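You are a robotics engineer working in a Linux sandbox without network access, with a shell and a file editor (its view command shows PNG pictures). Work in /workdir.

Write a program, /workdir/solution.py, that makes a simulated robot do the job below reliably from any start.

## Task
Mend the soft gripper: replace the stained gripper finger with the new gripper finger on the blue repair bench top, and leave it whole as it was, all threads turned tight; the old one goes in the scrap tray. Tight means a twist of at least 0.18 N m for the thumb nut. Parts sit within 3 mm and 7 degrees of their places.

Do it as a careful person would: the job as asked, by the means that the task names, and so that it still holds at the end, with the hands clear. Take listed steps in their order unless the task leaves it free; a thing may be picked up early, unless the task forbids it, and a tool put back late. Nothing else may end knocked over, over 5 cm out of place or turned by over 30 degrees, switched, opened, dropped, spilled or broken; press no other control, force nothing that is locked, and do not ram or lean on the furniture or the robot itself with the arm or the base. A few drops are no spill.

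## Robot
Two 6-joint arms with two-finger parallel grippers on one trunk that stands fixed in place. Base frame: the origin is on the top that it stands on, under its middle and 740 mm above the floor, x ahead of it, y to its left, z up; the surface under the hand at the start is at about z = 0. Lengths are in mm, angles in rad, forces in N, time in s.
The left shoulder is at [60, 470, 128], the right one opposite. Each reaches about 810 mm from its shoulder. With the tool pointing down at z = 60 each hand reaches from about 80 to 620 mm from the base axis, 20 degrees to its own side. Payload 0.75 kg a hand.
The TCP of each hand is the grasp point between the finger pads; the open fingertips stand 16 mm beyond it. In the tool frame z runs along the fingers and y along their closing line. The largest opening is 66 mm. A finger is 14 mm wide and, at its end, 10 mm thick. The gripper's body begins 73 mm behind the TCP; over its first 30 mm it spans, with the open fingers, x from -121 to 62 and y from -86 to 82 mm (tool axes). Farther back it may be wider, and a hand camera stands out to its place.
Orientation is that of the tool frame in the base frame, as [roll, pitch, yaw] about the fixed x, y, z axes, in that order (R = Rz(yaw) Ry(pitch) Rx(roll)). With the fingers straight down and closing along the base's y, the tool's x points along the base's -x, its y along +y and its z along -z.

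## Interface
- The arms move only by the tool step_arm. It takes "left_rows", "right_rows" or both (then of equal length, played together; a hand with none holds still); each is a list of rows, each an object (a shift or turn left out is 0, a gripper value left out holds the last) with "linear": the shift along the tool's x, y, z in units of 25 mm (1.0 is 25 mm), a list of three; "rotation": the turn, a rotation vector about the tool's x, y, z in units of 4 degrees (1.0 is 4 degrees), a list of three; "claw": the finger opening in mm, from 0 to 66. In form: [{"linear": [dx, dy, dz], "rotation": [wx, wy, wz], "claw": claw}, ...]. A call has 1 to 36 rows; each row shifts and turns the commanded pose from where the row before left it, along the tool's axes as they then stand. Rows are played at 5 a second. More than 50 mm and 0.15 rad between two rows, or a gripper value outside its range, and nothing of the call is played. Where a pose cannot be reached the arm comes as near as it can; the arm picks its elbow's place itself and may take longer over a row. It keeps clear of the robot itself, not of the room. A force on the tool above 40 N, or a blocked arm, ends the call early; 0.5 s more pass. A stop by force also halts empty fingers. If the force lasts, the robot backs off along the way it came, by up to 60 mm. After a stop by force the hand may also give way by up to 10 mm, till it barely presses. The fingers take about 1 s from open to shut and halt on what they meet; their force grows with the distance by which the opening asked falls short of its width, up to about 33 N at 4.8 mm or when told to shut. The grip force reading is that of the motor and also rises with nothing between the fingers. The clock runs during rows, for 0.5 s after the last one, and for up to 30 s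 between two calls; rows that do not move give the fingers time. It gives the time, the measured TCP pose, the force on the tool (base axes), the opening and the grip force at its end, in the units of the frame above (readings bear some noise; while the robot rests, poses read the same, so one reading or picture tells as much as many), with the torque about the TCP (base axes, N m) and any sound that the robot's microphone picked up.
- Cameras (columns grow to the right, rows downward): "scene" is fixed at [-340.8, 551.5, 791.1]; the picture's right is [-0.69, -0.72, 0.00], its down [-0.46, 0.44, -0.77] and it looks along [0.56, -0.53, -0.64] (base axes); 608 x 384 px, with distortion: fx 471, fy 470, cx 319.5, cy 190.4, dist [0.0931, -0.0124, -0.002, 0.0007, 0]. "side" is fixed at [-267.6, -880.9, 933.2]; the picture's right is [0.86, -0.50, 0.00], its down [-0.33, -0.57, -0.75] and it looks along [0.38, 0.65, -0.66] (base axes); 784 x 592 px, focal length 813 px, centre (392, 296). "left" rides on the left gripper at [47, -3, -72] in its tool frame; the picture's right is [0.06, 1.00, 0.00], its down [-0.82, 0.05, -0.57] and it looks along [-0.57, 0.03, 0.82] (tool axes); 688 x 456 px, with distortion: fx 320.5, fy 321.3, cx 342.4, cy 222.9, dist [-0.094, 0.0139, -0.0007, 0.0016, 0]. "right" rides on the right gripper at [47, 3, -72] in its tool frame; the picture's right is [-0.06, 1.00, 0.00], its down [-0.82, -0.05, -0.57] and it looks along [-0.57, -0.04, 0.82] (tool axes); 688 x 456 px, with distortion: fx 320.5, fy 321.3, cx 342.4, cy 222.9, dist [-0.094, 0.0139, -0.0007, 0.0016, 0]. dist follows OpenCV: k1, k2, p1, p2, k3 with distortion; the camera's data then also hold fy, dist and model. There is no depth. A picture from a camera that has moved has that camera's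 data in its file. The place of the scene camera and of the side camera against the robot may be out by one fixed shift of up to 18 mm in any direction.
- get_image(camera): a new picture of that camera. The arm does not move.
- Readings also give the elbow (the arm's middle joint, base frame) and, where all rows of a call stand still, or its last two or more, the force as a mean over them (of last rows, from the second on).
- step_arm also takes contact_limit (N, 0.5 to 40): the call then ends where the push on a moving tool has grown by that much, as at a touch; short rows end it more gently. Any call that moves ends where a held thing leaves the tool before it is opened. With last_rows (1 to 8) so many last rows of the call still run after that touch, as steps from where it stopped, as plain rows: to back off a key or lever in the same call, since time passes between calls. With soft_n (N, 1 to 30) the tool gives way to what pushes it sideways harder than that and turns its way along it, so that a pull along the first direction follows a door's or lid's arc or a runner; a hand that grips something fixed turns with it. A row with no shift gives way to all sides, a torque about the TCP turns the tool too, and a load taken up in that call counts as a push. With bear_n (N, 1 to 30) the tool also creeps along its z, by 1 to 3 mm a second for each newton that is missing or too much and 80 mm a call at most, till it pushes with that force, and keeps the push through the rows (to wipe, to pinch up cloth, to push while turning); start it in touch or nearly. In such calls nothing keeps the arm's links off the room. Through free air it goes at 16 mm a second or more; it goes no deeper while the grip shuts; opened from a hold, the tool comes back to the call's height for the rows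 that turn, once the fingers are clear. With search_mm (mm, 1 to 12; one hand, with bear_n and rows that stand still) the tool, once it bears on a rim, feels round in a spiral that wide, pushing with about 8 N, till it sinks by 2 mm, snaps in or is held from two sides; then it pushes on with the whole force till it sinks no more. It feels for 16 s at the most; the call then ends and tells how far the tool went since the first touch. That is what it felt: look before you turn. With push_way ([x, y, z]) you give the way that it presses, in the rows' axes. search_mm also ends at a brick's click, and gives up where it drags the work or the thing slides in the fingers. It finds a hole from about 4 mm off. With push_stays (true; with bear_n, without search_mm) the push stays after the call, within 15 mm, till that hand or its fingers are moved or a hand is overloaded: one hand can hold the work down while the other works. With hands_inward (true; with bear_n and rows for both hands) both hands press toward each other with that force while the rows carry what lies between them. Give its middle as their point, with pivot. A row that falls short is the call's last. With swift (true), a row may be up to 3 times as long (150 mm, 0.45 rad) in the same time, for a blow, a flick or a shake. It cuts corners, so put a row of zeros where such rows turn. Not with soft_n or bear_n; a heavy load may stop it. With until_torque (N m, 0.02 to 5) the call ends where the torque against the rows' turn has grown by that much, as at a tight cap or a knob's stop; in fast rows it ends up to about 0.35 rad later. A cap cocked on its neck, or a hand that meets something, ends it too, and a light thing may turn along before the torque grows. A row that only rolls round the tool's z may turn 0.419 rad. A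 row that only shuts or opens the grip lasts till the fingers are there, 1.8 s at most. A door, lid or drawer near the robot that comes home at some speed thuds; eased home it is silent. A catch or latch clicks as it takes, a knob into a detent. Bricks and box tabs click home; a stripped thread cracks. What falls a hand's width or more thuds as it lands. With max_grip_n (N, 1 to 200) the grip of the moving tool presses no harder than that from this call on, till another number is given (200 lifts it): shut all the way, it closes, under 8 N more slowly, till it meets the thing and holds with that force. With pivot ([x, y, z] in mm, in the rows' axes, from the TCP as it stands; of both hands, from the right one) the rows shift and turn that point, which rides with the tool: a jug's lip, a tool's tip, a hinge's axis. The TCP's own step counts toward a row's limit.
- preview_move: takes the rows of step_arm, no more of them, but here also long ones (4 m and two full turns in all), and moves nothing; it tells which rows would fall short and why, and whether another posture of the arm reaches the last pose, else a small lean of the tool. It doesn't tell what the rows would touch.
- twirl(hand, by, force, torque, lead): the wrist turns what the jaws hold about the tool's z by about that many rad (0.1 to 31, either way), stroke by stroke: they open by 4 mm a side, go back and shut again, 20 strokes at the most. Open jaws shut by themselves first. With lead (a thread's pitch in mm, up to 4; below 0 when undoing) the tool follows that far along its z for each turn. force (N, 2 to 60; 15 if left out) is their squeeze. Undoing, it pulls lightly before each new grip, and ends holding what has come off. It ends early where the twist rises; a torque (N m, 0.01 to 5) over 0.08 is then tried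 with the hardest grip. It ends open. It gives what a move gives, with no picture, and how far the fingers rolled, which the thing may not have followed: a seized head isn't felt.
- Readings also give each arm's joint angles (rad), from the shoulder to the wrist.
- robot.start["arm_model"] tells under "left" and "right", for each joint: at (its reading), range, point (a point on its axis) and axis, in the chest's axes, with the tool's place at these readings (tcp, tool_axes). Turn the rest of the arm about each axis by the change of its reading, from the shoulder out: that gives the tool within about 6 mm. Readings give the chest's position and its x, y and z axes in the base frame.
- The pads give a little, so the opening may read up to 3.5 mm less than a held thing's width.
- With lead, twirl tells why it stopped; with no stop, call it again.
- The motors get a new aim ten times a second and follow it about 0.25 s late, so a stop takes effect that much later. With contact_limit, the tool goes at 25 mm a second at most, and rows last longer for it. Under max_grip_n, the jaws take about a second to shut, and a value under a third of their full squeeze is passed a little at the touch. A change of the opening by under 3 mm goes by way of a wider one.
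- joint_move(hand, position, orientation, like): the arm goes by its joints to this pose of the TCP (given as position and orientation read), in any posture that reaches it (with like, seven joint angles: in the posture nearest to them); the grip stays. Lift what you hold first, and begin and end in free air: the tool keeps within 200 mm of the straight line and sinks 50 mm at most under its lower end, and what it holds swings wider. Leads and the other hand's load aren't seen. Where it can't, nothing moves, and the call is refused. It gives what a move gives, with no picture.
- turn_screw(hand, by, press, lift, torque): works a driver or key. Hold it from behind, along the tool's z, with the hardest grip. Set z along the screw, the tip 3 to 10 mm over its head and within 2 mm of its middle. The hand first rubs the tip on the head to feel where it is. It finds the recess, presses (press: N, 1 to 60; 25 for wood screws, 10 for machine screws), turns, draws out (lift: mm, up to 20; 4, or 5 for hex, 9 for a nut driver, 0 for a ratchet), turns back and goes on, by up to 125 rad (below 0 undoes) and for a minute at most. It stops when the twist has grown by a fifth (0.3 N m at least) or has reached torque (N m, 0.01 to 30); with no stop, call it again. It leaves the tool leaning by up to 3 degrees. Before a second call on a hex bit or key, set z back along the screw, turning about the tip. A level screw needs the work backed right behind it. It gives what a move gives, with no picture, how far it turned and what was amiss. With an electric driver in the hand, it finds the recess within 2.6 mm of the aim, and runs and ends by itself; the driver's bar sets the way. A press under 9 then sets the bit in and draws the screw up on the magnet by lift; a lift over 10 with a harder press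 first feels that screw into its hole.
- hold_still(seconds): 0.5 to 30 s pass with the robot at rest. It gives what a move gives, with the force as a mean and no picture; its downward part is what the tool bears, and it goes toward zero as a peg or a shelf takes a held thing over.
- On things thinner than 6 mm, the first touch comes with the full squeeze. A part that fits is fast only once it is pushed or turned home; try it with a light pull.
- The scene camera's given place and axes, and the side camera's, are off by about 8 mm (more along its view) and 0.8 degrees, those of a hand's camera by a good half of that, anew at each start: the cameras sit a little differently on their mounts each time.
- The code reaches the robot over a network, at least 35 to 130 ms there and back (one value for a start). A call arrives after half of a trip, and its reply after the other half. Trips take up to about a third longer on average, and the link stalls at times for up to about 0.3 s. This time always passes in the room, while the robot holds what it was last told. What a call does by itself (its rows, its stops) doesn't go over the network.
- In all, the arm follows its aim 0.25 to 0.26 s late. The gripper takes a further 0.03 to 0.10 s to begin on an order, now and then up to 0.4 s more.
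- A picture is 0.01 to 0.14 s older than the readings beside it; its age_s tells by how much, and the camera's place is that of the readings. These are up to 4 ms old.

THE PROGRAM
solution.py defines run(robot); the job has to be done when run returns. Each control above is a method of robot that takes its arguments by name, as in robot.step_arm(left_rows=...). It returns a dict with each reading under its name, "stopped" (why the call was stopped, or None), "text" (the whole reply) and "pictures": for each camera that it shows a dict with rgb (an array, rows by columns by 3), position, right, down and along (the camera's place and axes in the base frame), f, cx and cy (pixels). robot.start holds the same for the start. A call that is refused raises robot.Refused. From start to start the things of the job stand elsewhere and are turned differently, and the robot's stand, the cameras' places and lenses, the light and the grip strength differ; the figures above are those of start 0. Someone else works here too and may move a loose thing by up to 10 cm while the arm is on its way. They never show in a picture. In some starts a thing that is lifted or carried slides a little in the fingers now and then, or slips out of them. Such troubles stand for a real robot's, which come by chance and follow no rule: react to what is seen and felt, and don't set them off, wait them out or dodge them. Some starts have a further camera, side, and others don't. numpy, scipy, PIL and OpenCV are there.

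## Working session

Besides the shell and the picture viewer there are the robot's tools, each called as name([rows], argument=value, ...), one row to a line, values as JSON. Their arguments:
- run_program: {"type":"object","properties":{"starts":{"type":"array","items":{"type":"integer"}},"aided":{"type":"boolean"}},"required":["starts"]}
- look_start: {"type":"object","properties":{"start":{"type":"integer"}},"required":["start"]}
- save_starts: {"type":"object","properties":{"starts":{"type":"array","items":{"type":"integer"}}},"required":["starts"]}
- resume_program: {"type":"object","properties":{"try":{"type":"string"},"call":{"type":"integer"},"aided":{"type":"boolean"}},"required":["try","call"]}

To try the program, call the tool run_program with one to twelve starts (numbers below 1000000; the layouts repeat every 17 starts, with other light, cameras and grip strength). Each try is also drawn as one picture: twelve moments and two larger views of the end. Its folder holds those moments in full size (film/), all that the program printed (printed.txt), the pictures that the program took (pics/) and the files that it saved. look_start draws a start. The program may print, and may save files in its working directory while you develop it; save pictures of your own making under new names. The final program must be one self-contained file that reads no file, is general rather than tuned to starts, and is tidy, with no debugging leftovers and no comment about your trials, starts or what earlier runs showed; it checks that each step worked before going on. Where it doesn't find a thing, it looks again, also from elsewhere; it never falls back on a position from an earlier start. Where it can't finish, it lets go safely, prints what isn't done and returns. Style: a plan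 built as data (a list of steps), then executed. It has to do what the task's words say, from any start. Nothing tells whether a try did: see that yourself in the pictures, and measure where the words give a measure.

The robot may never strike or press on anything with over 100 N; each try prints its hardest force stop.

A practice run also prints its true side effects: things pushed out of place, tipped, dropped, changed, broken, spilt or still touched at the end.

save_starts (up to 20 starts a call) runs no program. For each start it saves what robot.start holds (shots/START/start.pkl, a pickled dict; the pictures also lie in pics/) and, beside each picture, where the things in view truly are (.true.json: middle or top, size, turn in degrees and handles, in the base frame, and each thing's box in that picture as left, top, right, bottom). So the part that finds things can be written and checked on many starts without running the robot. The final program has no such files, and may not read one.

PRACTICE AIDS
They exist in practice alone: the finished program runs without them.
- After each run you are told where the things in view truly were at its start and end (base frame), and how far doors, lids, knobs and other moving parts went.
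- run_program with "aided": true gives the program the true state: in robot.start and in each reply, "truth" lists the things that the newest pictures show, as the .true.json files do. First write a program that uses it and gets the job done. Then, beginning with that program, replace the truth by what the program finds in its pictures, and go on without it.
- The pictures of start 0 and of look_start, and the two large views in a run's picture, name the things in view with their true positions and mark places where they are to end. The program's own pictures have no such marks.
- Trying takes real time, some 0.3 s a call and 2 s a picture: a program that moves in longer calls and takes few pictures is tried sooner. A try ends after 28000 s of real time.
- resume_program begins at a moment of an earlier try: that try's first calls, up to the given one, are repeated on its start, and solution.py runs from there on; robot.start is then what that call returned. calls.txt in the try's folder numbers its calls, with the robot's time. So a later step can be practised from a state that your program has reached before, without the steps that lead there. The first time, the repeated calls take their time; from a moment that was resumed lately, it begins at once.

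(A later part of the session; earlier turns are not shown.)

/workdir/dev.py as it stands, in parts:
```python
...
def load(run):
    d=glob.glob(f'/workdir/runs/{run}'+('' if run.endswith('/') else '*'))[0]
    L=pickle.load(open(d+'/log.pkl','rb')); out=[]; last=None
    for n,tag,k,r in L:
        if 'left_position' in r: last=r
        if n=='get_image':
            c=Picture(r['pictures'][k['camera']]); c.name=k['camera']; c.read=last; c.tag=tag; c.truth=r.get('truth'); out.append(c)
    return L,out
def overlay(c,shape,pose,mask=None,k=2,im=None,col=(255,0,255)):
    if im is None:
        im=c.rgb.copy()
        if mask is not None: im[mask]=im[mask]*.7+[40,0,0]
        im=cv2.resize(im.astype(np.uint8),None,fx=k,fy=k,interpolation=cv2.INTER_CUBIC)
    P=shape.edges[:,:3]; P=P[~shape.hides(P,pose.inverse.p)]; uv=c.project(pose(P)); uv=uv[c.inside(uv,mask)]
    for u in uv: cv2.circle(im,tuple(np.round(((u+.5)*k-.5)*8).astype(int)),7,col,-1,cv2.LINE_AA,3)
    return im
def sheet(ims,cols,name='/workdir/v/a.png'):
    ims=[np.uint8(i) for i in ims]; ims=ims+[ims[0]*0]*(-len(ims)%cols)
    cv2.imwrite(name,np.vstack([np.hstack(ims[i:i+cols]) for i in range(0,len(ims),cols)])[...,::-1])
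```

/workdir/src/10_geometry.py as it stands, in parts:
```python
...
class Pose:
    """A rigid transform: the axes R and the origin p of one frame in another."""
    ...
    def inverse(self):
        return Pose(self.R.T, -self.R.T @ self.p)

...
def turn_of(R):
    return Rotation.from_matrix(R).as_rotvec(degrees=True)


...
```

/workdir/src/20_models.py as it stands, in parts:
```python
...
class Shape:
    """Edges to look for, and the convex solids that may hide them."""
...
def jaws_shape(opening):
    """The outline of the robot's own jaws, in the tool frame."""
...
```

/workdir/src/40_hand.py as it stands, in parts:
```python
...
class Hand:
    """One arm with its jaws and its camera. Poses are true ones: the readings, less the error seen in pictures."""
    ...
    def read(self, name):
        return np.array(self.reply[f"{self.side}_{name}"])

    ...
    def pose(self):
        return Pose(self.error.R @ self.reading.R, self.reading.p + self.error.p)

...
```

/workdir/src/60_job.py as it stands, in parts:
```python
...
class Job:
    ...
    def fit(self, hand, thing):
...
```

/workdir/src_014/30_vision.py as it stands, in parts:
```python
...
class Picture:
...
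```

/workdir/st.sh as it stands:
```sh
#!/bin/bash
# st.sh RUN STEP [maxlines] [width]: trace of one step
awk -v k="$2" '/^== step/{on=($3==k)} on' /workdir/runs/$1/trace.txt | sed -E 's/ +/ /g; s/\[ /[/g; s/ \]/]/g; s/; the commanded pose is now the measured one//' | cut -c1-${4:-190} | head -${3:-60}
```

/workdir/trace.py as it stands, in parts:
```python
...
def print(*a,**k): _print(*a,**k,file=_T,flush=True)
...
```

run_program(starts=[15,20,21,23,25,28,29,31,17,18,19,24], aided=true)

```text
start 15: the program ran to its end; ended at 624 s after 349 calls; force stops 0; side effects: none; picture: runs/016_start15/film.png
truly, at the start (base frame, mm): gripper finger middle [139.0, 87.0, 40.0], turned 90.0 degrees; gripper finger middle [309.0, 183.0, 10.0], turned 97.0 degrees; clamp collar middle [182.0, 88.0, 57.0], turned -90.0 degrees; clamp collar middle [182.0, 12.0, 57.0], turned -90.0 degrees; thumb nut middle [182.0, 88.0, 72.0], turned -90.0 degrees; thumb nut middle [182.0, 12.0, 72.0], turned -90.0 degrees; stained gripper finger middle [139.0, 13.0, 40.0], turned -90.0 degrees; grip scrap top [120.0, -230.0, 4.0], turned -90.0 degrees; leaflet middle [519.0, 359.0, 133.0], turned -91.0 degrees; scrap tray middle [120.0, -230.0, 15.0], turned -90.0 degrees
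truly, at the end (base frame, mm): gripper finger middle [139.0, 87.0, 40.0], turned 90.0 degrees; gripper finger middle [139.0, 13.0, 40.0], turned -90.0 degrees; clamp collar middle [182.0, 88.0, 57.0], turned -90.0 degrees; clamp collar middle [182.0, 12.0, 57.0], turned -90.0 degrees; thumb nut middle [182.0, 88.0, 72.0], turned -111.0 degrees; thumb nut middle [182.0, 12.0, 72.0], turned -55.0 degrees; stained gripper finger middle [119.0, -243.0, 14.0], turned -87.0 degrees; grip scrap top [120.0, -230.0, 4.0], turned -90.0 degrees; scrap tray middle [120.0, -230.0, 15.0], turned -90.0 degrees; leaflet middle [519.0, 359.0, 133.0], turned -91.0 degrees
  the thumb nut is no longer where it was
Done: the new finger is fitted, its thumb nut is tight, and the stained finger lies in the scrap tray.

start 20: the program ran to its end; ended at 640 s after 248 calls; force stops 3, the hardest at 47 N; side effects: grip left is still touched; picture: runs/016_start20/film.png
truly, at the start (base frame, mm): gripper finger middle [139.0, 37.0, 40.0], turned 90.0 degrees; gripper finger middle [46.0, 310.0, 10.0], turned 121.0 degrees; clamp collar middle [182.0, 38.0, 57.0], turned -90.0 degrees; clamp collar middle [182.0, -38.0, 57.0], turned -90.0 degrees; thumb nut middle [182.0, 38.0, 72.0], turned -90.0 degrees; thumb nut middle [182.0, -38.0, 72.0], turned -90.0 degrees; stained gripper finger middle [138.0, -37.0, 40.0], turned -90.0 degrees; grip scrap top [120.0, -280.0, 4.0], turned -90.0 degrees; leaflet middle [423.0, 210.0, 133.0], turned -89.0 degrees; scrap tray middle [120.0, -280.0, 15.0], turned -90.0 degrees
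truly, at the end (base frame, mm): gripper finger middle [138.0, 38.0, 40.0], turned 89.0 degrees; gripper finger middle [138.0, -37.0, 39.0], turned -90.0 degrees; clamp collar middle [182.0, 38.0, 57.0], turned -91.0 degrees; clamp collar middle [25.0, 88.0, 14.0], turned 144.0 degrees; thumb nut middle [182.0, 38.0, 72.0], turned -88.0 degrees; thumb nut middle [274.0, -167.0, 8.0], turned 110.0 degrees; stained gripper finger middle [124.0, -282.0, 14.0], turned -91.0 degrees; grip scrap top [120.0, -280.0, 4.0], turned -90.0 degrees; leaflet middle [423.0, 210.0, 133.0], turned -89.0 degrees; scrap tray middle [120.0, -280.0, 15.0], turned -90.0 degrees
  the right arm does not reach [185. -53. 131.]
  the right arm does not reach [185. -53. 131.]
  the right hand met something, or lost its load
  it found no way there; nothing moved
  it found no way there; nothing moved
Not done: put the collar back; start the thumb nut on its thread; run the thumb nut down; turn the thumb nut t

start 21: the program ran to its end; ended at 687 s after 252 calls; force stops 1, the hardest at 40 N; side effects: grip collar1 is still touched; picture: runs/016_start21/film.png
truly, at the start (base frame, mm): gripper finger middle [139.0, 37.0, 40.0], turned 90.0 degrees; gripper finger middle [101.0, 242.0, 10.0], turned 129.0 degrees; clamp collar middle [182.0, 38.0, 57.0], turned -90.0 degrees; clamp collar middle [182.0, -38.0, 57.0], turned -90.0 degrees; thumb nut middle [182.0, 38.0, 72.0], turned -90.0 degrees; thumb nut middle [182.0, -38.0, 72.0], turned -90.0 degrees; stained gripper finger middle [138.0, -37.0, 40.0], turned -90.0 degrees; grip scrap top [120.0, -280.0, 4.0], turned -90.0 degrees; leaflet middle [410.0, 310.0, 133.0], turned -86.0 degrees; scrap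 tray middle [120.0, -280.0, 15.0], turned -90.0 degrees
truly, at the end (base frame, mm): gripper finger middle [139.0, 37.0, 40.0], turned 90.0 degrees; gripper finger middle [138.0, -36.0, 39.0], turned -90.0 degrees; clamp collar middle [182.0, 38.0, 57.0], turned -90.0 degrees; clamp collar middle [343.0, -159.0, 7.0], turned -89.0 degrees; thumb nut middle [182.0, 38.0, 72.0], turned -90.0 degrees; thumb nut middle [275.0, -166.0, 8.0], turned 106.0 degrees; stained gripper finger middle [130.0, -293.0, 14.0], turned -89.0 degrees; grip scrap top [120.0, -280.0, 4.0], turned -90.0 degrees; leaflet middle [410.0, 310.0, 133.0], turned -86.0 degrees; scrap tray middle [120.0, -280.0, 15.0], turned -90.0 degrees
  the right arm does not reach [179. -49. 131.]
  the right arm does not reach [179. -49. 131.]
  the right arm does not reach [179. -49. 131.]
  the right arm does not reach [179. -49. 131.]
  the collar has slipped out
Not done: put the collar back; start the thumb nut on its thread; run the thumb nut down; turn the thumb nut t

start 23: the program ran to its end; ended at 747 s after 285 calls; force stops 3, the hardest at 46 N; side effects: none; picture: runs/016_start23/film.png
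truly, at the start (base frame, mm): gripper finger middle [139.0, 37.0, 40.0], turned 90.0 degrees; gripper finger middle [61.0, 305.0, 10.0], turned 79.0 degrees; clamp collar middle [182.0, 38.0, 57.0], turned -90.0 degrees; clamp collar middle [182.0, -38.0, 57.0], turned -90.0 degrees; thumb nut middle [182.0, 38.0, 72.0], turned -90.0 degrees; thumb nut middle [182.0, -38.0, 72.0], turned -90.0 degrees; stained gripper finger middle [138.0, -37.0, 40.0], turned -90.0 degrees; grip scrap top [120.0, -280.0, 4.0], turned -90.0 degrees; leaflet middle [451.0, 326.0, 133.0], turned -102.0 degrees; scrap tray middle [120.0, -280.0, 15.0], turned -90.0 degrees
truly, at the end (base frame, mm): gripper finger middle [139.0, 37.0, 40.0], turned 90.0 degrees; gripper finger middle [138.0, -37.0, 39.0], turned -90.0 degrees; clamp collar middle [182.0, 38.0, 57.0], turned -90.0 degrees; clamp collar middle [344.0, -153.0, 7.0], turned -89.0 degrees; thumb nut middle [182.0, 38.0, 72.0], turned -90.0 degrees; thumb nut middle [270.0, -166.0, 8.0], turned 108.0 degrees; stained gripper finger middle [118.0, -281.0, 14.0], turned -90.0 degrees; grip scrap top [120.0, -280.0, 4.0], turned -90.0 degrees; scrap tray middle [120.0, -280.0, 15.0], turned -90.0 degrees; leaflet middle [451.0, 326.0, 133.0], turned -102.0 degrees
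  the right arm does not reach [179. -34. 131.]
  the right arm does not reach [179. -34. 131.]
  the right arm does not reach [179. -34. 131.]
  the right arm does not reach [179. -34. 131.]
  the right arm does not reach [179. -34. 131.]
Not done: put the collar back; start the thumb nut on its thread; run the thumb nut down; turn the thumb nut t

start 25: the program ran to its end; ended at 336 s after 211 calls; force stops 0; side effects: none; picture: runs/016_start25/film.png
truly, at the start (base frame, mm): gripper finger middle [139.0, 37.0, 40.0], turned 90.0 degrees; gripper finger middle [92.0, 246.0, 10.0], turned 92.0 degrees; clamp collar middle [182.0, 38.0, 57.0], turned -90.0 degrees; clamp collar middle [182.0, -38.0, 57.0], turned -90.0 degrees; thumb nut middle [182.0, 38.0, 72.0], turned -90.0 degrees; thumb nut middle [182.0, -38.0, 72.0], turned -90.0 degrees; stained gripper finger middle [138.0, -37.0, 40.0], turned -90.0 degrees; grip scrap top [120.0, -280.0, 4.0], turned -90.0 degrees; leaflet middle [449.0, 244.0, 133.0], turned -79.0 degrees; scrap tray middle [120.0, -280.0, 15.0], turned -90.0 degrees
truly, at the end (base frame, mm): gripper finger middle [139.0, 37.0, 40.0], turned 90.0 degrees; gripper finger middle [92.0, 246.0, 10.0], turned 92.0 degrees; clamp collar middle [182.0, 38.0, 57.0], turned -90.0 degrees; clamp collar middle [335.0, -168.0, 7.0], turned -87.0 degrees; thumb nut middle [182.0, 38.0, 72.0], turned -90.0 degrees; thumb nut middle [272.0, -168.0, 8.0], turned 106.0 degrees; stained gripper finger middle [56.0, -120.0, 10.0], turned -60.0 degrees; grip scrap top [120.0, -282.0, 4.0], turned -90.0 degrees; scrap tray middle [120.0, -282.0, 15.0], turned -90.0 degrees; leaflet middle [449.0, 244.0, 133.0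], turned -79.0 degrees
  the right hand met something, or lost its load
  the right arm does not reach [108. 116. 220.]
  the right arm does not reach [106. 116. 220.]
  the right arm does not reach [125.  94. 220.]
  the right arm does not reach [121.  88. 220.]
Not done: put the stained finger in the scrap tray; move the right hand out of the way; find where the left ha

start 28: the program ran to its end; ended at 26 s after 19 calls; force stops 0; side effects: none; picture: runs/016_start28/film.png
truly, at the start (base frame, mm): gripper finger middle [139.0, 37.0, 40.0], turned 90.0 degrees; gripper finger middle [41.0, 224.0, 10.0], turned -180.0 degrees; clamp collar middle [182.0, 38.0, 57.0], turned -90.0 degrees; clamp collar middle [182.0, -38.0, 57.0], turned -90.0 degrees; thumb nut middle [182.0, 38.0, 72.0], turned -90.0 degrees; thumb nut middle [182.0, -38.0, 72.0], turned -90.0 degrees; stained gripper finger middle [138.0, -37.0, 40.0], turned -90.0 degrees; grip scrap top [120.0, -280.0, 4.0], turned -90.0 degrees; scrap tray middle [120.0, -280.0, 15.0], turned -90.0 degrees; leaflet middle [391.0, 344.0, 133.0], turned -87.0 degrees
truly, at the end (base frame, mm): gripper finger middle [139.0, 37.0, 40.0], turned 90.0 degrees; gripper finger middle [41.0, 224.0, 10.0], turned -180.0 degrees; clamp collar middle [182.0, 38.0, 57.0], turned -90.0 degrees; clamp collar middle [182.0, -38.0, 57.0], turned -90.0 degrees; thumb nut middle [182.0, 38.0, 72.0], turned -90.0 degrees; thumb nut middle [182.0, -38.0, 72.0], turned -90.0 degrees; stained gripper finger middle [138.0, -37.0, 40.0], turned -90.0 degrees; grip scrap top [120.0, -280.0, 4.0], turned -90.0 degrees; leaflet middle [391.0, 344.0, 133.0], turned -87.0 degrees; scrap tray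 middle [120.0, -280.0, 15.0], turned -90.0 degrees
  the jaws are not recognised in the picture
  the jaws are not recognised in the picture
  the jaws are not recognised in the picture
Not done: find how the left camera sits; find how the right camera sits; move the left hand out of the way; fi

start 29: the program ran to its end; ended at 460 s after 276 calls; force stops 0; side effects: none; picture: runs/016_start29/film.png
truly, at the start (base frame, mm): gripper finger middle [139.0, 37.0, 40.0], turned 90.0 degrees; gripper finger middle [86.0, 289.0, 10.0], turned -26.0 degrees; clamp collar middle [182.0, 38.0, 57.0], turned -90.0 degrees; clamp collar middle [182.0, -38.0, 57.0], turned -90.0 degrees; thumb nut middle [182.0, 38.0, 72.0], turned -90.0 degrees; thumb nut middle [182.0, -38.0, 72.0], turned -90.0 degrees; stained gripper finger middle [138.0, -37.0, 40.0], turned -90.0 degrees; grip scrap top [120.0, -280.0, 4.0], turned -90.0 degrees; leaflet middle [469.0, 223.0, 133.0], turned -99.0 degrees; scrap tray middle [120.0, -280.0, 15.0], turned -90.0 degrees
truly, at the end (base frame, mm): gripper finger middle [139.0, 37.0, 40.0], turned 90.0 degrees; gripper finger middle [86.0, 289.0, 10.0], turned -26.0 degrees; clamp collar middle [182.0, 38.0, 57.0], turned -90.0 degrees; clamp collar middle [336.0, -165.0, 7.0], turned -88.0 degrees; thumb nut middle [182.0, 38.0, 72.0], turned -90.0 degrees; thumb nut middle [270.0, -165.0, 8.0], turned 107.0 degrees; stained gripper finger middle [117.0, -298.0, 14.0], turned -88.0 degrees; grip scrap top [120.0, -280.0, 4.0], turned -90.0 degrees; scrap tray middle [120.0, -280.0, 15.0], turned -90.0 degrees; leaflet middle [469.0, 223.0, 133.0], turned -99.0 degrees
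  the left arm does not reach [ 89. 342. 130.]
  the left arm does not reach [ 90. 331.  44.]
  the left arm does not reach [ 90. 331.  44.]
  the left arm does not reach [ 90. 331.  37.]
  the left arm does not reach [ 90. 331.  37.]
Not done: fit the new finger; move the left hand clear; put the collar back; start the thumb nut on its thread

start 31: the program ran to its end; ended at 567 s after 311 calls; force stops 0; side effects: none; picture: runs/016_start31/film.png
truly, at the start (base frame, mm): gripper finger middle [138.0, 37.0, 40.0], turned 90.0 degrees; gripper finger middle [44.0, 289.0, 10.0], turned -108.0 degrees; clamp collar middle [182.0, 38.0, 57.0], turned -90.0 degrees; clamp collar middle [182.0, -38.0, 57.0], turned -90.0 degrees; thumb nut middle [182.0, 38.0, 72.0], turned -90.0 degrees; thumb nut middle [182.0, -38.0, 72.0], turned -90.0 degrees; stained gripper finger middle [138.0, -37.0, 40.0], turned -90.0 degrees; grip scrap top [120.0, -280.0, 4.0], turned -90.0 degrees; leaflet middle [505.0, 279.0, 133.0], turned -89.0 degrees; scrap tray middle [120.0, -280.0, 15.0], turned -90.0 degrees
truly, at the end (base frame, mm): gripper finger middle [139.0, 37.0, 40.0], turned 90.0 degrees; gripper finger middle [139.0, -37.0, 40.0], turned -91.0 degrees; clamp collar middle [182.0, 38.0, 57.0], turned -90.0 degrees; clamp collar middle [182.0, -38.0, 57.0], turned -92.0 degrees; thumb nut middle [182.0, 38.0, 72.0], turned -113.0 degrees; thumb nut middle [182.0, -38.0, 72.0], turned -41.0 degrees; stained gripper finger middle [112.0, -285.0, 14.0], turned -87.0 degrees; grip scrap top [120.0, -280.0, 4.0], turned -90.0 degrees; scrap tray middle [120.0, -280.0, 15.0], turned -90.0 degrees; leaflet middle [505.0, 279.0, 133.0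], turned -89.0 degrees
Done: the new finger is fitted, its thumb nut is tight, and the stained finger lies in the scrap tray.

start 17: the program ran to its end; ended at 590 s after 299 calls; force stops 7, the hardest at 50 N; side effects: none; picture: runs/016_start17/film.png
truly, at the start (base frame, mm): gripper finger middle [139.0, 37.0, 40.0], turned 90.0 degrees; gripper finger middle [216.0, 254.0, 10.0], turned 141.0 degrees; clamp collar middle [182.0, 38.0, 57.0], turned -90.0 degrees; clamp collar middle [182.0, -38.0, 57.0], turned -90.0 degrees; thumb nut middle [182.0, 38.0, 72.0], turned -90.0 degrees; thumb nut middle [182.0, -38.0, 72.0], turned -90.0 degrees; stained gripper finger middle [138.0, -37.0, 40.0], turned -90.0 degrees; grip scrap top [120.0, -280.0, 4.0], turned -90.0 degrees; scrap tray middle [120.0, -280.0, 15.0], turned -90.0 degrees; leaflet middle [486.0, 320.0, 133.0], turned -84.0 degrees
truly, at the end (base frame, mm): gripper finger middle [139.0, 37.0, 40.0], turned 90.0 degrees; gripper finger middle [138.0, -38.0, 39.0], turned -89.0 degrees; clamp collar middle [182.0, 38.0, 57.0], turned -90.0 degrees; clamp collar middle [194.0, -5.0, 15.0], turned -115.0 degrees; thumb nut middle [182.0, 38.0, 72.0], turned -88.0 degrees; thumb nut middle [274.0, -165.0, 8.0], turned 106.0 degrees; stained gripper finger middle [127.0, -277.0, 14.0], turned -91.0 degrees; grip scrap top [120.0, -280.0, 4.0], turned -90.0 degrees; scrap tray middle [120.0, -280.0, 15.0], turned -90.0 degrees; leaflet middle [486.0, 320.0, 133.0], turned -84.0 degrees
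  the right hand met something, or lost its load
  the jaws do not get round the collar
  the right hand met something, or lost its load
  the right hand met something, or lost its load
  the right hand met something, or lost its load
Not done: put the collar back; start the thumb nut on its thread; run the thumb nut down; turn the thumb nut t

start 18: the program ran to its end; ended at 785 s after 390 calls; force stops 0; side effects: none; picture: runs/016_start18/film.png
truly, at the start (base frame, mm): gripper finger middle [139.0, 37.0, 40.0], turned 90.0 degrees; gripper finger middle [171.0, 170.0, 10.0], turned 66.0 degrees; clamp collar middle [182.0, 38.0, 57.0], turned -90.0 degrees; clamp collar middle [182.0, -38.0, 57.0], turned -90.0 degrees; thumb nut middle [182.0, 38.0, 72.0], turned -90.0 degrees; thumb nut middle [182.0, -38.0, 72.0], turned -90.0 degrees; stained gripper finger middle [138.0, -37.0, 40.0], turned -90.0 degrees; grip scrap top [120.0, -280.0, 4.0], turned -90.0 degrees; scrap tray middle [120.0, -280.0, 15.0], turned -90.0 degrees; leaflet middle [486.0, 252.0, 133.0], turned -83.0 degrees
truly, at the end (base frame, mm): gripper finger middle [139.0, 37.0, 40.0], turned 90.0 degrees; gripper finger middle [139.0, -38.0, 40.0], turned -89.0 degrees; clamp collar middle [182.0, 38.0, 57.0], turned -90.0 degrees; clamp collar middle [220.0, -20.0, 59.0], turned 104.0 degrees; thumb nut middle [182.0, 38.0, 72.0], turned -90.0 degrees; thumb nut middle [272.0, -167.0, 8.0], turned 107.0 degrees; stained gripper finger middle [126.0, -276.0, 14.0], turned -92.0 degrees; grip scrap top [120.0, -280.0, 4.0], turned -90.0 degrees; scrap tray middle [120.0, -280.0, 15.0], turned -90.0 degrees; leaflet middle [486.0, 252.0, 133.0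], turned -83.0 degrees
  the right arm does not reach [140. 110. 220.]
  the collar is no longer where it was
  the right arm does not reach [140. 110. 220.]
  the right arm does not reach [140. 110. 220.]
  the collar is no longer where it was
Not done: put the collar back; start the thumb nut on its thread; run the thumb nut down; turn the thumb nut t

start 19: the program ran to its end; ended at 591 s after 333 calls; force stops 0; side effects: none; picture: runs/016_start19/film.png
truly, at the start (base frame, mm): gripper finger middle [139.0, 37.0, 40.0], turned 90.0 degrees; gripper finger middle [291.0, 162.0, 10.0], turned 77.0 degrees; clamp collar middle [182.0, 38.0, 57.0], turned -90.0 degrees; clamp collar middle [182.0, -38.0, 57.0], turned -90.0 degrees; thumb nut middle [182.0, 38.0, 72.0], turned -90.0 degrees; thumb nut middle [182.0, -38.0, 72.0], turned -90.0 degrees; stained gripper finger middle [138.0, -37.0, 40.0], turned -90.0 degrees; grip scrap top [120.0, -280.0, 4.0], turned -90.0 degrees; scrap tray middle [120.0, -280.0, 15.0], turned -90.0 degrees; leaflet middle [485.0, 359.0, 133.0], turned -91.0 degrees
truly, at the end (base frame, mm): gripper finger middle [139.0, 37.0, 40.0], turned 90.0 degrees; gripper finger middle [138.0, -38.0, 40.0], turned -90.0 degrees; clamp collar middle [182.0, 38.0, 57.0], turned -90.0 degrees; clamp collar middle [181.0, -38.0, 57.0], turned -90.0 degrees; thumb nut middle [182.0, 38.0, 72.0], turned -112.0 degrees; thumb nut middle [182.0, -38.0, 72.0], turned -60.0 degrees; stained gripper finger middle [110.0, -289.0, 14.0], turned -86.0 degrees; grip scrap top [120.0, -280.0, 4.0], turned -90.0 degrees; scrap tray middle [120.0, -280.0, 15.0], turned -90.0 degrees; leaflet middle [485.0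, 359.0, 133.0], turned -91.0 degrees
Done: the new finger is fitted, its thumb nut is tight, and the stained finger lies in the scrap tray.

start 24: the program ran to its end; ended at 728 s after 253 calls; force stops 1, the hardest at 45 N; side effects: none; picture: runs/016_start24/film.png
truly, at the start (base frame, mm): gripper finger middle [139.0, 87.0, 40.0], turned 90.0 degrees; gripper finger middle [139.0, 271.0, 10.0], turned 30.0 degrees; clamp collar middle [182.0, 88.0, 57.0], turned -90.0 degrees; clamp collar middle [182.0, 12.0, 57.0], turned -90.0 degrees; thumb nut middle [182.0, 88.0, 72.0], turned -90.0 degrees; thumb nut middle [182.0, 12.0, 72.0], turned -90.0 degrees; stained gripper finger middle [139.0, 13.0, 40.0], turned -90.0 degrees; grip scrap top [120.0, -230.0, 4.0], turned -90.0 degrees; leaflet middle [501.0, 390.0, 133.0], turned -89.0 degrees; scrap tray middle [120.0, -230.0, 15.0], turned -90.0 degrees
truly, at the end (base frame, mm): gripper finger middle [139.0, 87.0, 40.0], turned 90.0 degrees; gripper finger middle [138.0, 13.0, 39.0], turned -90.0 degrees; clamp collar middle [182.0, 88.0, 57.0], turned -90.0 degrees; clamp collar middle [348.0, -102.0, 7.0], turned -88.0 degrees; thumb nut middle [182.0, 88.0, 72.0], turned -90.0 degrees; thumb nut middle [276.0, -115.0, 8.0], turned 105.0 degrees; stained gripper finger middle [130.0, -231.0, 14.0], turned -91.0 degrees; grip scrap top [120.0, -230.0, 4.0], turned -90.0 degrees; scrap tray middle [120.0, -230.0, 15.0], turned -90.0 degrees; leaflet middle [501.0, 390.0, 133.0], turned -89.0 degrees
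  the right arm does not reach [190.  -7. 132.]
  the right arm does not reach [190.  -7. 132.]
  the right arm does not reach [190.  -7. 132.]
  the right arm does not reach [190.  -7. 132.]
  the right arm does not reach [190.  -7. 132.]
Not done: put the collar back; start the thumb nut on its thread; run the thumb nut down; turn the thumb nut t
```

```bash
cd /workdir && ./st.sh 016_start21 13 32 220; echo; ./st.sh 016_start25 8 50 220 | tail -n +10
```

```text
== step 13 call 158 t=288 put the collar back
 159 290s shift r [276.5 -175.7 220.] gap [0.8 0.9 1.6] [-0.1 0.3 0.1] F[-1.5 -3.2 -3.] Tz-0.04 w53.9/0
 160 290s locate collar 0.81/66 [336.4 -177.9 5.4] 0.2 tilt [-0.1 -0.2] true [([342.0, -167.0, 7.0], -10.0, 0)]
 160 290s grasp ((0, 0, 19), -105, 20)
 161 292s jaws 48 [276.8 -175.7 218.9] F[-1. -1. -0.2] Tz-0.01 w48.1/0
 162 297s shift r [336.4 -177.9 130.] gap [-1.5 -2.2 -1.1] [0.1 -0.2 -0.] F[0.1 0.9 2.6] Tz0.00 w48.1/0
 163 298s shift r [336.4 -177.9 72.4] gap [-1. -0.2 -0.3] [-0. -0. -0.] F[-0.1 0.8 1.7] Tz-0.01 w48.1/0
 164 298s locate collar 0.78/65 [336.9 -175.3 6.1] 0.2 tilt [-0.2 0.7] true [([342.0, -167.0, 7.0], -10.0, 0)]
 165 301s shift r [336.9 -175.4 50.1] gap [-0.9 1.7 0.1] [-0.1 0. 0.] F[-0.6 -0.1 2.] Tz0.05 w48.1/0
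 166 302s shift r [336.9 -175.4 35.1] gap [0.1 -0.5 -0.4] [-0.1 0.1 -0.] F[0.2 -0.8 1.3] Tz0.02 w48.1/0
 167 304s lower r [336.9 -175.4 18.1] gap [0.2 -0.5 -0.7] [-0.1 0. -0.] F[0.2 0.3 0.9] Tz0.04 w48.1/0
 168 305s jaws 0 [336.2 -175.4 17.8] F[-1.3 -0.2 4.] Tz-0.01 w26.9/32
 169 308s shift r [336.2 -175.4 115.] gap [0. -2.1 5.4] [0.8 -0.5 -0.] F[0.6 -0.4 -1.6] Tz0.03 w26.9/33
 170 308s locate collar 0.63/53 [335.8 -173.8 97.4] 0.3 tilt [0.7 0.9] hold [-0.3 -0.2 19.2] [0.1 0.1] true [([341.0, -165.0, 99.0], -10.0, 1)]
 171 310s shift r [336.2 -173.3 130.] gap [-0.5 0. 0.5] [0. 0. 0.] F[0. 0.8 -2.3] Tz-0.01 w26.9/33
 172 312s shift r [273. -123.6 130.] gap [-0.2 -0.3 -2.1] [-0.3 0.6 0.1] F[3.1 4.1 1.2] Tz0.01 w26.9/33
 174 327s shift r [178.9 -49.2 131.2] gap [0.5 3.6 -5.6] [-0.3 0.4 3.] F[-0.6 -1.4 -0.2] Tz-0.12 w26.9/33 load@stud[-0.3 -3.5 117.6]
 TEXT ['right hand out of reach, approached as far as the arm can: row 1 (row 1: joint 6 at its end (1 is at the shoulder); short by 8.0 mm and 0.07 rad)']
 175 328s shift r [178.9 -49.2 131.2] gap [0.5 3.5 -5.5] [-0.3 0.4 3.] F[0.3 -1.7 -0.2] Tz-0.07 w26.9/33 load@stud[-0.3 -3.4 117.5]
 178 344s shift r [178.9 -49.2 131.2] gap [-5. -1.6 8.] [0.7 -1. -7.5] F[1.1 6. -0.6] Tz0.02 w26.3/33 load@stud[4.6 1.4 104.]
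 180 360s shift r [178.9 -49.2 131.2] gap [1.2 2.2 -6.1] [-0.3 0.5 2.9] F[0.2 -0.4 -2.5] Tz-0.08 w26.3/33 load@stud[-1. -2.2 118.1]
 the right arm does not reach [179. -49. 131.]
 TEXT ['right hand out of reach, approached as far as the arm can: row 1 (row 1: joint 6 at its end (1 is at the shoulder); short by 10.0 mm and 0.052 rad)']
 181 361s shift r [178.9 -49.2 131.2] gap [1. 1.1 -6.5] [-0.8 0.5 2.9] F[-0.6 -1.4 0.] Tz-0.11 w26.3/33 load@stud[-0.8 -0.9 118.5]
 TEXT ['right hand out of reach, approached as far as the arm can: row 1 (row 1: joint 6 at its end (1 is at the shoulder); short by 7.0 mm and 0.052 rad)']
 182 362s shift r [178.9 -49.2 131.2] gap [2. 0.3 -6.8] [-0.8 0.6 2.7] F[-1.4 -2.9 -1.9] Tz-0.13 w26.3/33 load@stud[-1.8 -0.1 118.8]
 185 378s shift r [178.9 -49.2 131.2] gap [-5.2 0.4 4.1] [0.4 -0.9 -7.4] F[0. 1.2 -0.3] Tz-0.01 w26.2/32 load@stud[4.9 -0.5 107.9]
 187 394s shift r [178.9 -49.2 131.2] gap [0. 2.8 -9.4] [-1.2 0.6 3.1] F[-1.3 -0.9 -0.2] Tz-0.07 w26.2/33 load@stud[0.2 -2.4 121.4]
 the right arm does not reach [179. -49. 131.]
 TEXT ['right hand out of reach, approached as far as the arm can: row 1 (row 1: joint 6 at its end (1 is at the shoulder); short by 14.0 mm and 0.07 rad)']
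 188 394s shift r [178.9 -49.2 131.2] gap [0.3 2.4 -9.4] [-1.3 0.5 3.1] F[-0.5 -1. 0.7] Tz-0.06 w26.2/33 load@stud[-0.1 -2. 121.4]
 191 411s shift r [178.9 -49.2 131.2] gap [-5.2 1.1 2.9] [0.4 -0.9 -7.4] F[0.5 1.6 1.3] Tz0.01 w26.2/33 load@stud[4.9 -1.2 109.1]

 88 177s jaws 0 [155. -39.3 50.3] F[1. 0.1 4.4] Tz0.06 w30.6/33
 89 179s shift r [155. -39.3 115.] gap [-1.7 -1.4 4.9] [0.7 -0.5 0.1] F[0.5 0. -2.7] Tz-0.04 w30.6/33 load@stud[0.4 0.6 90.2]
 90 179s locate stained finger 0.81/88 [112.2 -34.9 99.8] -2.9 tilt [0.2 0.6] hold [0.8 -0.1 20.5] [0.6 0.] true [([141.0, -35.0, 99.0], -1.0, 2)]
 91 181s shift r [156.7 -37.9 130.] gap [0.1 -1.2 -1.] [-0.1 -0.1 -0.1] F[0.2 0.5 -1.7] Tz-0.04 w30.6/33 load@stud[3.4 1.7 110.6]
 STOP 92 stopped in row 13 (right hand): the held thing left the tool
 93 185s settle [20.6 -280.7 234.1] F[0.7 1.7 2.3] Tz0.01 w0.0/22
 93 185s shift r [21.4 -283.9 220.] gap [0.8 -3.2 -14.1] [-2.8 0.9 0.] F[0.7 1.7 2.3] Tz0.01 w0.0/22
 the right hand met something, or lost its load
 94 187s jaws 46 [20.4 -281.7 234.6] F[0.2 2. 1.9] Tz0.00 w45.9/0
 95 188s shift r [21.4 -283.9 220.] gap [-0. 2. -0.2] [-1. -0.1 0.1] F[0.2 -1. 1.6] Tz0.02 w45.9/0
 96 188s locate scrap tray 0.93/130 [76.1 -292.1 12.9] -0.1 tilt [-0.2 1.2] true [([120.0, -282.0, 15.0], 0.0, 0)]
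 97 190s shift r [-40. -278.5 220.] gap [-0.3 -0.4 0.5] [-0.1 0.3 -0.1] F[0.8 -1.1 -2.4] Tz0.02 w45.9/0
 98 190s locate stained finger 0.07/161 NONE [-23.6 -278.5 222.6] true [([43.0, -120.0, 10.0], 31.0, 0)]
 98 190s locate stained finger 0.73/190 [3.3 -142.4 1.7] 31.2 tilt [1.1 1.2] true [([43.0, -120.0, 10.0], 31.0, 0)]
 99 193s shift r [70. -142.4 220.] gap [0.7 -0.7 2.4] [0. -0.4 -0.] F[-0.9 -2.5 -1.9] Tz-0.01 w45.9/0
 100 193s locate stained finger 0.86/110 [7.3 -123.6 4.4] 31.3 tilt [1. 1.] true [([43.0, -120.0, 10.0], 31.0, 0)]
 100 193s grasp ((4, 0, 20), 0, 20)
 101 195s jaws 52 [69.1 -141.6 217.4] F[-0.7 -2.4 -1.5] Tz-0.04 w52.0/0
 102 197s shift r [48.6 -99.6 130.] gap [-2. -0.9 -0.9] [0.2 0.1 0.6] F[-0.2 -0.4 1.2] Tz0.00 w52.0/0
 103 198s shift r [48.6 -99.6 68.3] gap [1.3 0.6 -1.9] [0.1 -0. -0.3] F[0.2 0.3 0.2] Tz0.05 w52.0/0
 104 198s locate stained finger 0.89/107 [11.8 -120.5 9.4] 28.2 tilt [0.6 1.] true [([43.0, -120.0, 10.0], 31.0, 0)]
 105 201s shift r [54.2 -98.7 50.5] gap [0.8 -0.1 0.9] [-0.2 0.2 -0.3] F[-0.1 -0.7 2.3] Tz0.03 w52.0/0
 106 202s shift r [54.2 -98.7 35.5] gap [-0. 0.3 -0.1] [-0.1 -0.1 -0.1] F[0.7 0.3 1.5] Tz0.00 w52.0/0
 107 204s lower r [54.2 -98.7 18.5] gap [0.2 -0.3 -0.4] [-0. 0.1 0.1] F[0.3 0.1 2.5] Tz-0.03 w52.0/0
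 108 205s jaws 0 [54.3 -98.5 18.6] F[0.5 0.7 7.4] Tz0.05 w31.1/33
 STOP 109 stopped in row 12 (right hand): the held thing left the tool
 110 209s settle [54.4 -96.1 110.6] F[0.3 -0.4 0.] Tz-0.03 w0.0/26
 110 209s shift r [54.3 -98.5 115.] gap [-0.1 -2.4 4.4] [0.4 -0. 0.] F[0.3 -0.4 0.] Tz-0.03 w0.0/26
 the right hand met something, or lost its load
 111 210s jaws 46 [54.4 -96.2 110.5] F[-0.8 -0.3 0.1] Tz0.00 w46.5/0
 112 212s shift r [54.4 -96.2 130.] gap [0.4 1.2 3.1] [0.6 -0.2 -0.1] F[0.4 0.3 -1.5] Tz-0.05 w46.5/0
 113 215s shift r [16.1 -292.1 220.] gap [1.9 -2.8 -8.7] [-1.2 0.3 0.1] F[0.8 2.2 0.6] Tz0.00 w46.5/0
 114 215s locate scrap tray 0.93/130 [76. -293.8 12.7] 0.1 tilt [-0.2 1.7] true [([120.0, -282.0, 15.0], 0.0, 0)]
 115 218s shift r [70. -117.7 220.] gap [-2.5 -0.3 3.4] [0.6 -0.1 -0.1] F[-1.2 -3. -2.] Tz-0.05 w46.5/0
 116 218s locate stained finger 0.26/85 NONE [11.9 -117.7 101.5] true [([56.0, -120.0, 10.0], 30.0, 0)]
 117 220s shift r [176.1 -172.9 220.] gap [1.8 -1.4 -1.8] [-0.2 -0.6 0.1] F[1.5 2.9 -0.3] Tz-0.05 w46.5/0
 118 220s locate stained finger 0.00/0 NONE [11.9 -117.7 101.5] true [([56.0, -120.0, 10.0], 30.0, 0)]
 TEXT ['right hand out of reach, approached as far as the arm can: row 9 (row 9: the arm is stretched; short by 13.0 mm and 0.0 rad)']
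 119 222s shift r [108.3 116.4 220.] gap [-11.5 58.2 3.6] [0.3 0.2 -0.3] F[-0.1 -3.6 -0.7] Tz0.01 w46.5/0
 TEXT ['right hand out of reach, approached as far as the arm can: row 1 (row 1: the arm is stretched; short by 14.0 mm and 0.0 rad)']
 120 223s shift r [108.3 116.4 220.] gap [-12. 57.6 1.2] [-0.2 0.3 -0.3] F[0. -3. -0.1] Tz-0.01 w46.5/0
```

```bash
cd /workdir && for s in 17 18 20 23 24; do echo "### $s"; grep -h -E "left the tool|^  [a-z]|grasp" runs/016_start$s/trace.txt | cut -c1-110 | sed -E 's/ +/ /g' | uniq -c | head -12; done; ./st.sh 016_start18 13 60 200 | tail -n +15 | head -32
```

```text
### 17
      1  115 228s grasp ((4, 0, 20), 0, 20)
      1  152 296s grasp ((0, 0, 19), -105, 20)
      1  STOP 173 stopped in row 21 (right hand): the held thing left the tool; the commanded pose is now the mea
      1  the right hand met something, or lost its load
      1  179 382s grasp ((0, 0, 19), -15, 20)
      1  the right hand met something, or lost its load
      1  195 406s grasp ((0, 0, 25), 45, 11)
      1  the right hand met something, or lost its load
      1  209 428s grasp ((0, 0, 25), -135, 11)
      1  the right hand met something, or lost its load
      1  224 467s grasp ((0, 0, 19), 30, 11)
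      1  the right hand met something, or lost its load
### 18
      1  116 229s grasp ((4, 0, 20), 0, 20)
      1  149 296s grasp ((0, 0, 19), -105, 20)
      2  the right arm does not reach [195. -45. 133.]
      1  STOP 190 stopped in row 9 (right hand): the held thing left the tool; the commanded pose is now the meas
      1  the right hand met something, or lost its load
      3  the right arm does not reach [140. 110. 220.]
      1  297 636s grasp ((0, 0, 25), 0, 20)
      1  the collar is no longer where it was
      2  the right arm does not reach [140. 110. 220.]
      1  381 770s grasp ((0, 0, 25), 0, 20)
      1  the collar is no longer where it was
### 20
      1  121 222s grasp ((4, 0, 20), 0, 20)
      1  STOP 131 stopped in row 10 (left hand): the held thing left the tool; the commanded pose is now the meas
      1  the left hand met something, or lost its load
      1  136 255s grasp ((4, 0, 20), 0, 20)
      1  166 311s grasp ((0, 0, 19), -105, 20)
      9  the right arm does not reach [185. -53. 131.]
      1  STOP 241 stopped in row 22 (right hand): the held thing left the tool; the commanded pose is now the mea
      1  the right hand met something, or lost its load
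      2  it found no way there; nothing moved
### 23
      1  117 217s grasp ((4, 0, 20), 0, 20)
      1  the left arm does not reach [ 21. 312. 39.]
      1  133 250s grasp ((4, 0, 20), 0, 11)
      1  the new finger does not go home
      1  184 333s grasp ((0, 0, 19), -105, 20)
     10  the right arm does not reach [179. -34. 131.]
### 24
      1  125 227s grasp ((4, 0, 20), -180, 20)
      1  153 282s grasp ((0, 0, 19), -105, 20)
     10  the right arm does not reach [190. -7. 132.]
 160 316s jaws 0 [347.7 -172.9 17.3] F[-1. 0. 3.7] Tz0.02 w26.1/33
 161 319s shift r [347.7 -172.9 115.] gap [-1.3 -1.1 3.6] [0.7 -0.4 0.1] F[-0.3 0.1 -2.8] Tz0.06 w26.1/32
 162 319s locate collar 0.57/53 [349.2 -170.8 97.4] -0.1 tilt [0.1 1.1] hold [1.3 0.2 20.9] [-0. -0.7] true [([337.0, -162.0, 101.0], 3.0, 1)]
 163 321s shift r [349. -171.8 130.] gap [-0.3 -0.5 1.] [0.1 -0. -0.] F[-0.2 -0.1 -2.] Tz0.00 w26.1/34
 TEXT ['right hand out of reach, approached as far as the arm can: row 6 (row 6: joint 6 at its end (1 is at the shoulder); short by 8.0 mm and 0.0 rad)']
 164 323s shift r [195. -45.5 132.9] gap [-28.3 25.7 -6.7] [-0.6 0.9 -0.5] F[-1.8 -3.9 -1.2] Tz0.02 w26.1/33
 167 340s shift r [195. -45.5 132.9] gap [2.5 -3.4 3.1] [0.7 0.4 4.4] F[0.3 0.8 -0.8] Tz0.04 w25.8/33 load@stud[-2.2 3.1 108.9]
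 170 356s shift r [195. -45.5 132.9] gap [-1.2 2.6 -1.5] [-0.6 -0.4 -4.1] F[0.9 2.6 -0.7] Tz0.02 w25.8/33 load@stud[1. -2.4 113.6]
 173 373s shift r [195. -45.5 132.9] gap [2.2 -3.4 2.7] [0.9 0.7 4.1] F[1.4 4.3 -0.2] Tz-0.01 w25.8/33 load@stud[-1.8 3. 109.3]
 the right arm does not reach [195. -45. 133.]
 176 390s shift r [195. -45.5 132.9] gap [-1.3 2.9 -3.6] [-0.7 -0.8 -3.7] F[-0.7 -1.3 -1.7] Tz0.03 w26.1/33 load@stud[0.9 -2.7 115.7]
 179 406s shift r [195. -45.5 132.9] gap [2.5 -4.6 4.2] [0.7 1. 3.9] F[0.8 4.4 -1.2] Tz-0.01 w26.1/33 load@stud[-2. 4.3 107.8]
 182 423s shift r [195. -45.5 132.9] gap [-2. 1.8 -4.6] [-0.8 -0.7 -3.9] F[-0.8 -0.9 -1.9] Tz0.02 w26.1/33 load@stud[1.7 -1.5 116.7]
 185 439s shift r [195. -45.5 132.9] gap [1.5 -2.6 5.5] [0.6 0.5 4.4] F[1.3 4.4 0.3] Tz-0.01 w26.1/33 load@stud[-1.2 2.3 106.5]
 the right arm does not reach [195. -45. 133.]
 188 456s shift r [195. -45.5 132.9] gap [-0. 2.9 -5.] [-0.4 -0.3 -4.3] F[0. 0.9 -1.6] Tz0.00 w26.1/33 load@stud[-0.2 -2.8 117.1]
 STOP 190 stopped in row 9 (right hand): the held thing left the tool
 191 467s settle [171.3 -25.8 141.7] F[-1. -4.3 -1.1] Tz0.00 w0.0/23
 191 467s shift r [195. -45.5 132.9] gap [23.8 -19.7 -8.7] [3.6 0. 128.5] F[-1. -4.3 -1.1] Tz0.00 w0.0/23
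 the right hand met something, or lost its load
 192 470s jaws 46 [171.3 -26. 142.1] F[-1.6 -2.2 -1.7] Tz0.00 w46.4/0
 193 476s shift r [111.5 -27.2 220.] gap [26.9 -21.6 -8.8] [-1.6 -0.2 -0.7] F[-0.2 -5.7 -3.3] Tz-0.01 w46.4/0
 194 477s shift r [111.5 -27.2 220.] gap [0.7 0.2 -0.2] [0.1 -0.1 0.5] F[0.8 7.3 3.] Tz0.01 w46.4/0
 195 477s locate collar 0.40/66 NONE [171.5 -27.2 127.7] true [([220.0, -20.0, 59.0], 194.0, 132)]
 195 477s locate collar 0.35/67 NONE [270. -25.7 7.] true [([220.0, -20.0, 59.0], 194.0, 132)]
 196 479s shift r [208.9 -26.4 220.] gap [-0.2 -1.5 -1.7] [0. -0.1 0.1] F[-1.7 -4.4 -2.9] Tz0.01 w46.4/0
 197 479s locate collar 0.41/64 NONE [171.5 -27.2 127.7] true [([220.0, -20.0, 59.0], 194.0, 132)]
 197 479s locate collar 0.39/66 NONE [247.4 -26.4 7.] true [([220.0, -20.0, 59.0], 194.0, 132)]
 198 483s shift r [70. -250. 220.] gap [-0.2 2.8 -10.2] [-1.1 0.3 -0.5] F[0.5 3.1 0.9] Tz0.04 w46.4/0
 199 483s locate collar 0.00/0 NONE [171.5 -27.2 127.7] true [([220.0, -20.0, 59.0], 194.0, 132)]
 200 485s shift r [220. -200. 220.] gap [3.6 -3.2 4.] [0.6 -0.6 0.1] F[-2.1 -1.9 -2.5] Tz0.01 w46.4/0
 201 485s locate collar 0.55/12 NONE [171.5 -27.2 127.7] true [([220.0, -20.0, 59.0], 194.0, 132)]
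```

```bash
cd /workdir && ./st.sh 016_start29 11 26 240; cat runs/016_start28/trace.txt | head; cat > t22.py <<'E'
exec(open('dev.py').read())
L,P=load('016_start28/')
class R: start=L[0][3]
h=Hand(R,'left'); ims=[]
for c in [Picture(R.start['pictures']['left'])]+P[:1]:
    g=h.nominal_mount.inverse
    m=c.fit(Shape([jaws_shape(66).edges]), g, Pose(g.R), [0.35] * 3 + [4] * 3); print(m.share,m.count,(m.pose.inverse.p-h.nominal_mount.p),turn_of(m.pose.inverse.R@h.nominal_mount.R.T), R.start['left_width'])
    ims.append(overlay(c,Shape([jaws_shape(66).edges]),m.pose,k=1))
sheet(ims,2)
E
python3 t22.py
```

```text
== step 11 call 110 t=207 fit the new finger
 111 211s shift l [50. 230. 220.] gap [-0.6 0.5 -2.1] [0.8 0.7 0.3] F[-0.2 -3.1 1.2] Tz-0.03 w65.9/0
 112 211s locate new finger 0.94/194 [66.4 294.5 10.7] 62.9 tilt [-1.3 1.6] true [([86.0, 289.0, 10.0], 64.0, 0)]
 112 211s grasp ((4, 0, 20), 0, 20)
 113 213s jaws 52 [49.4 230.6 222.3] F[0.6 -2.8 0.8] Tz0.00 w51.9/0
 114 216s shift l [88.7 336.6 130.] gap [0.2 0. -1.7] [0.7 -0. 0.2] F[0.9 -1.7 1.2] Tz-0.03 w51.9/0
 115 218s shift l [88.7 336.6 75.1] gap [-0.4 1.5 1.3] [-0.5 -0.2 -0.1] F[0.2 0.2 1.3] Tz0.00 w51.9/0
 116 218s locate new finger 0.85/93 [68.6 289.3 10.] 64.2 tilt [-1.1 1.2] true [([86.0, 289.0, 10.0], 64.0, 0)]
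 TEXT ["left hand out of reach, approached as far as the arm can: row 2 (row 2: the arm would meet the robot's body; short by 3.0 mm and 0.0 rad)"]
 117 220s shift l [89.9 331.9 51.5] gap [0.9 -2.6 -18.2] [-0.4 -0.2 1.2] F[-0.4 -0.2 1.8] Tz0.00 w51.9/0
 TEXT ["left hand out of reach, approached as far as the arm can: row 2 (row 2: the arm would meet the robot's body; short by 6.0 mm and 0.0 rad)"]
 118 220s shift l [89.9 331.9 51.5] gap [0.9 -2.7 -17.6] [-0.4 -0.2 1.1] F[-0.7 0.3 2.] Tz0.01 w51.9/0
 TEXT ["left hand out of reach, approached as far as the arm can: row 1 (row 1: the arm would meet the robot's body; short by 3.0 mm and 0.0 rad)"]
 119 221s shift l [89.9 331.9 51.5] gap [0.9 -2.8 -17.5] [-0.4 -0.2 1.1] F[-0.4 -0.8 2.] Tz0.01 w51.9/0
 TEXT ["left hand out of reach, approached as far as the arm can: row 2 (row 2: the arm would meet the robot's body; short by 7.0 mm and 0.0 rad)"]
 120 222s shift l [89.9 331.9 51.5] gap [1. -2.9 -17.4] [-0.4 -0.2 1.1] F[0.1 0.8 0.6] Tz-0.07 w51.9/0
 TEXT ["left hand out of reach, approached as far as the arm can: row 2 (row 2: the arm would meet the robot's body; short by 5.0 mm and 0.0 rad)"]
 121 223s shift l [89.9 331.9 36.5] gap [0.8 -2.5 -31.2] [-0.5 -0.1 1.2] F[-1.2 0.2 0.7] Tz0.00 w51.9/0
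 TEXT ["left hand out of reach, approached as far as the arm can: row 2 (row 2: the arm would meet the robot's body; short by 6.0 mm and 0.0 rad)"]
 122 224s shift l [89.9 331.9 36.5] gap [0.8 -2.5 -31.2] [-0.5 -0.1 1.2] F[-0.1 0.4 1.5] Tz-0.02 w51.9/0
 TEXT ["left hand out of reach, approached as far as the arm can: row 2 (row 2: the arm would meet the robot's body; short by 5.0 mm and 0.0 rad)"]
 123 225s shift l [89.9 331.9 36.5] gap [0.8 -2.6 -31.1] [-0.5 -0.1 1.2] F[0.2 -0.1 0.3] Tz0.00 w51.9/0
 TEXT ["left hand out of reach, approached as far as the arm can: row 2 (row 2: the arm would meet the robot's body; short by 5.0 mm and 0.0 rad)"]
 124 226s shift l [89.9 331.9 36.5] gap [0.8 -2.6 -31.] [-0.6 -0.2 1.1] F[0.1 0.7 1.2] Tz-0.01 w51.9/0
 the left arm does not reach [90. 332. 37.]
 125 227s jaws 63.9 [88.9 334.6 67.4] F[0.1 -1.2 1.5] Tz0.01 w64.3/0
== step 0 call 0 t=0 find how the left camera sits
    1 1s jaws 66.0 [287.1  23.4 236.9] F[ 2.4 -4.6  3. ] Tz0.04 w65.9/0
    2 5s shift l [ 50. 230. 220.] gap [ 0.9 -0.1 -2.3] [0.6 0.5 0. ] F[ 0.1 -3.3  1.7] Tz-0.01 w65.9/0
    4 7s shift l [200. 220. 220.] gap [2.5 0.  0.5] [-0.2 -0.2 -0. ] F[-1.6  2.6 -1. ] Tz0.02 w65.9/0
  the jaws are not recognised in the picture
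    6 9s jaws 77.9 [198.  219.7 219.7] F[-1.3  2.8 -0.3] Tz0.03 w65.9/0
    7 10s jaws 66.0 [198.  219.3 219.9] F[-2.1  1.8 -1.2] Tz0.04 w65.9/0
    8 12s shift l [ 50. 230. 220.] gap [ 1.   2.5 -1.5] [ 0.5 -0.1 -0.1] F[ 0.1 -2.7  1. ] Tz-0.04 w65.9/0
    10 15s shift l [200. 220. 220.] gap [ 3.  -1.7  0.9] [-0.8 -0.2 -0. ] F[-1.   2.3 -1.1] Tz-0.02 w65.9/0
  the jaws are not recognised in the picture
0.5388804151350254 152 [-11.56   2.25   6.95] [-0.19  0.5   0.05] 65.9
0.47587149147726165 149 [-11.59   2.09   8.31] [-0.16  0.21  0.09] 65.9
```

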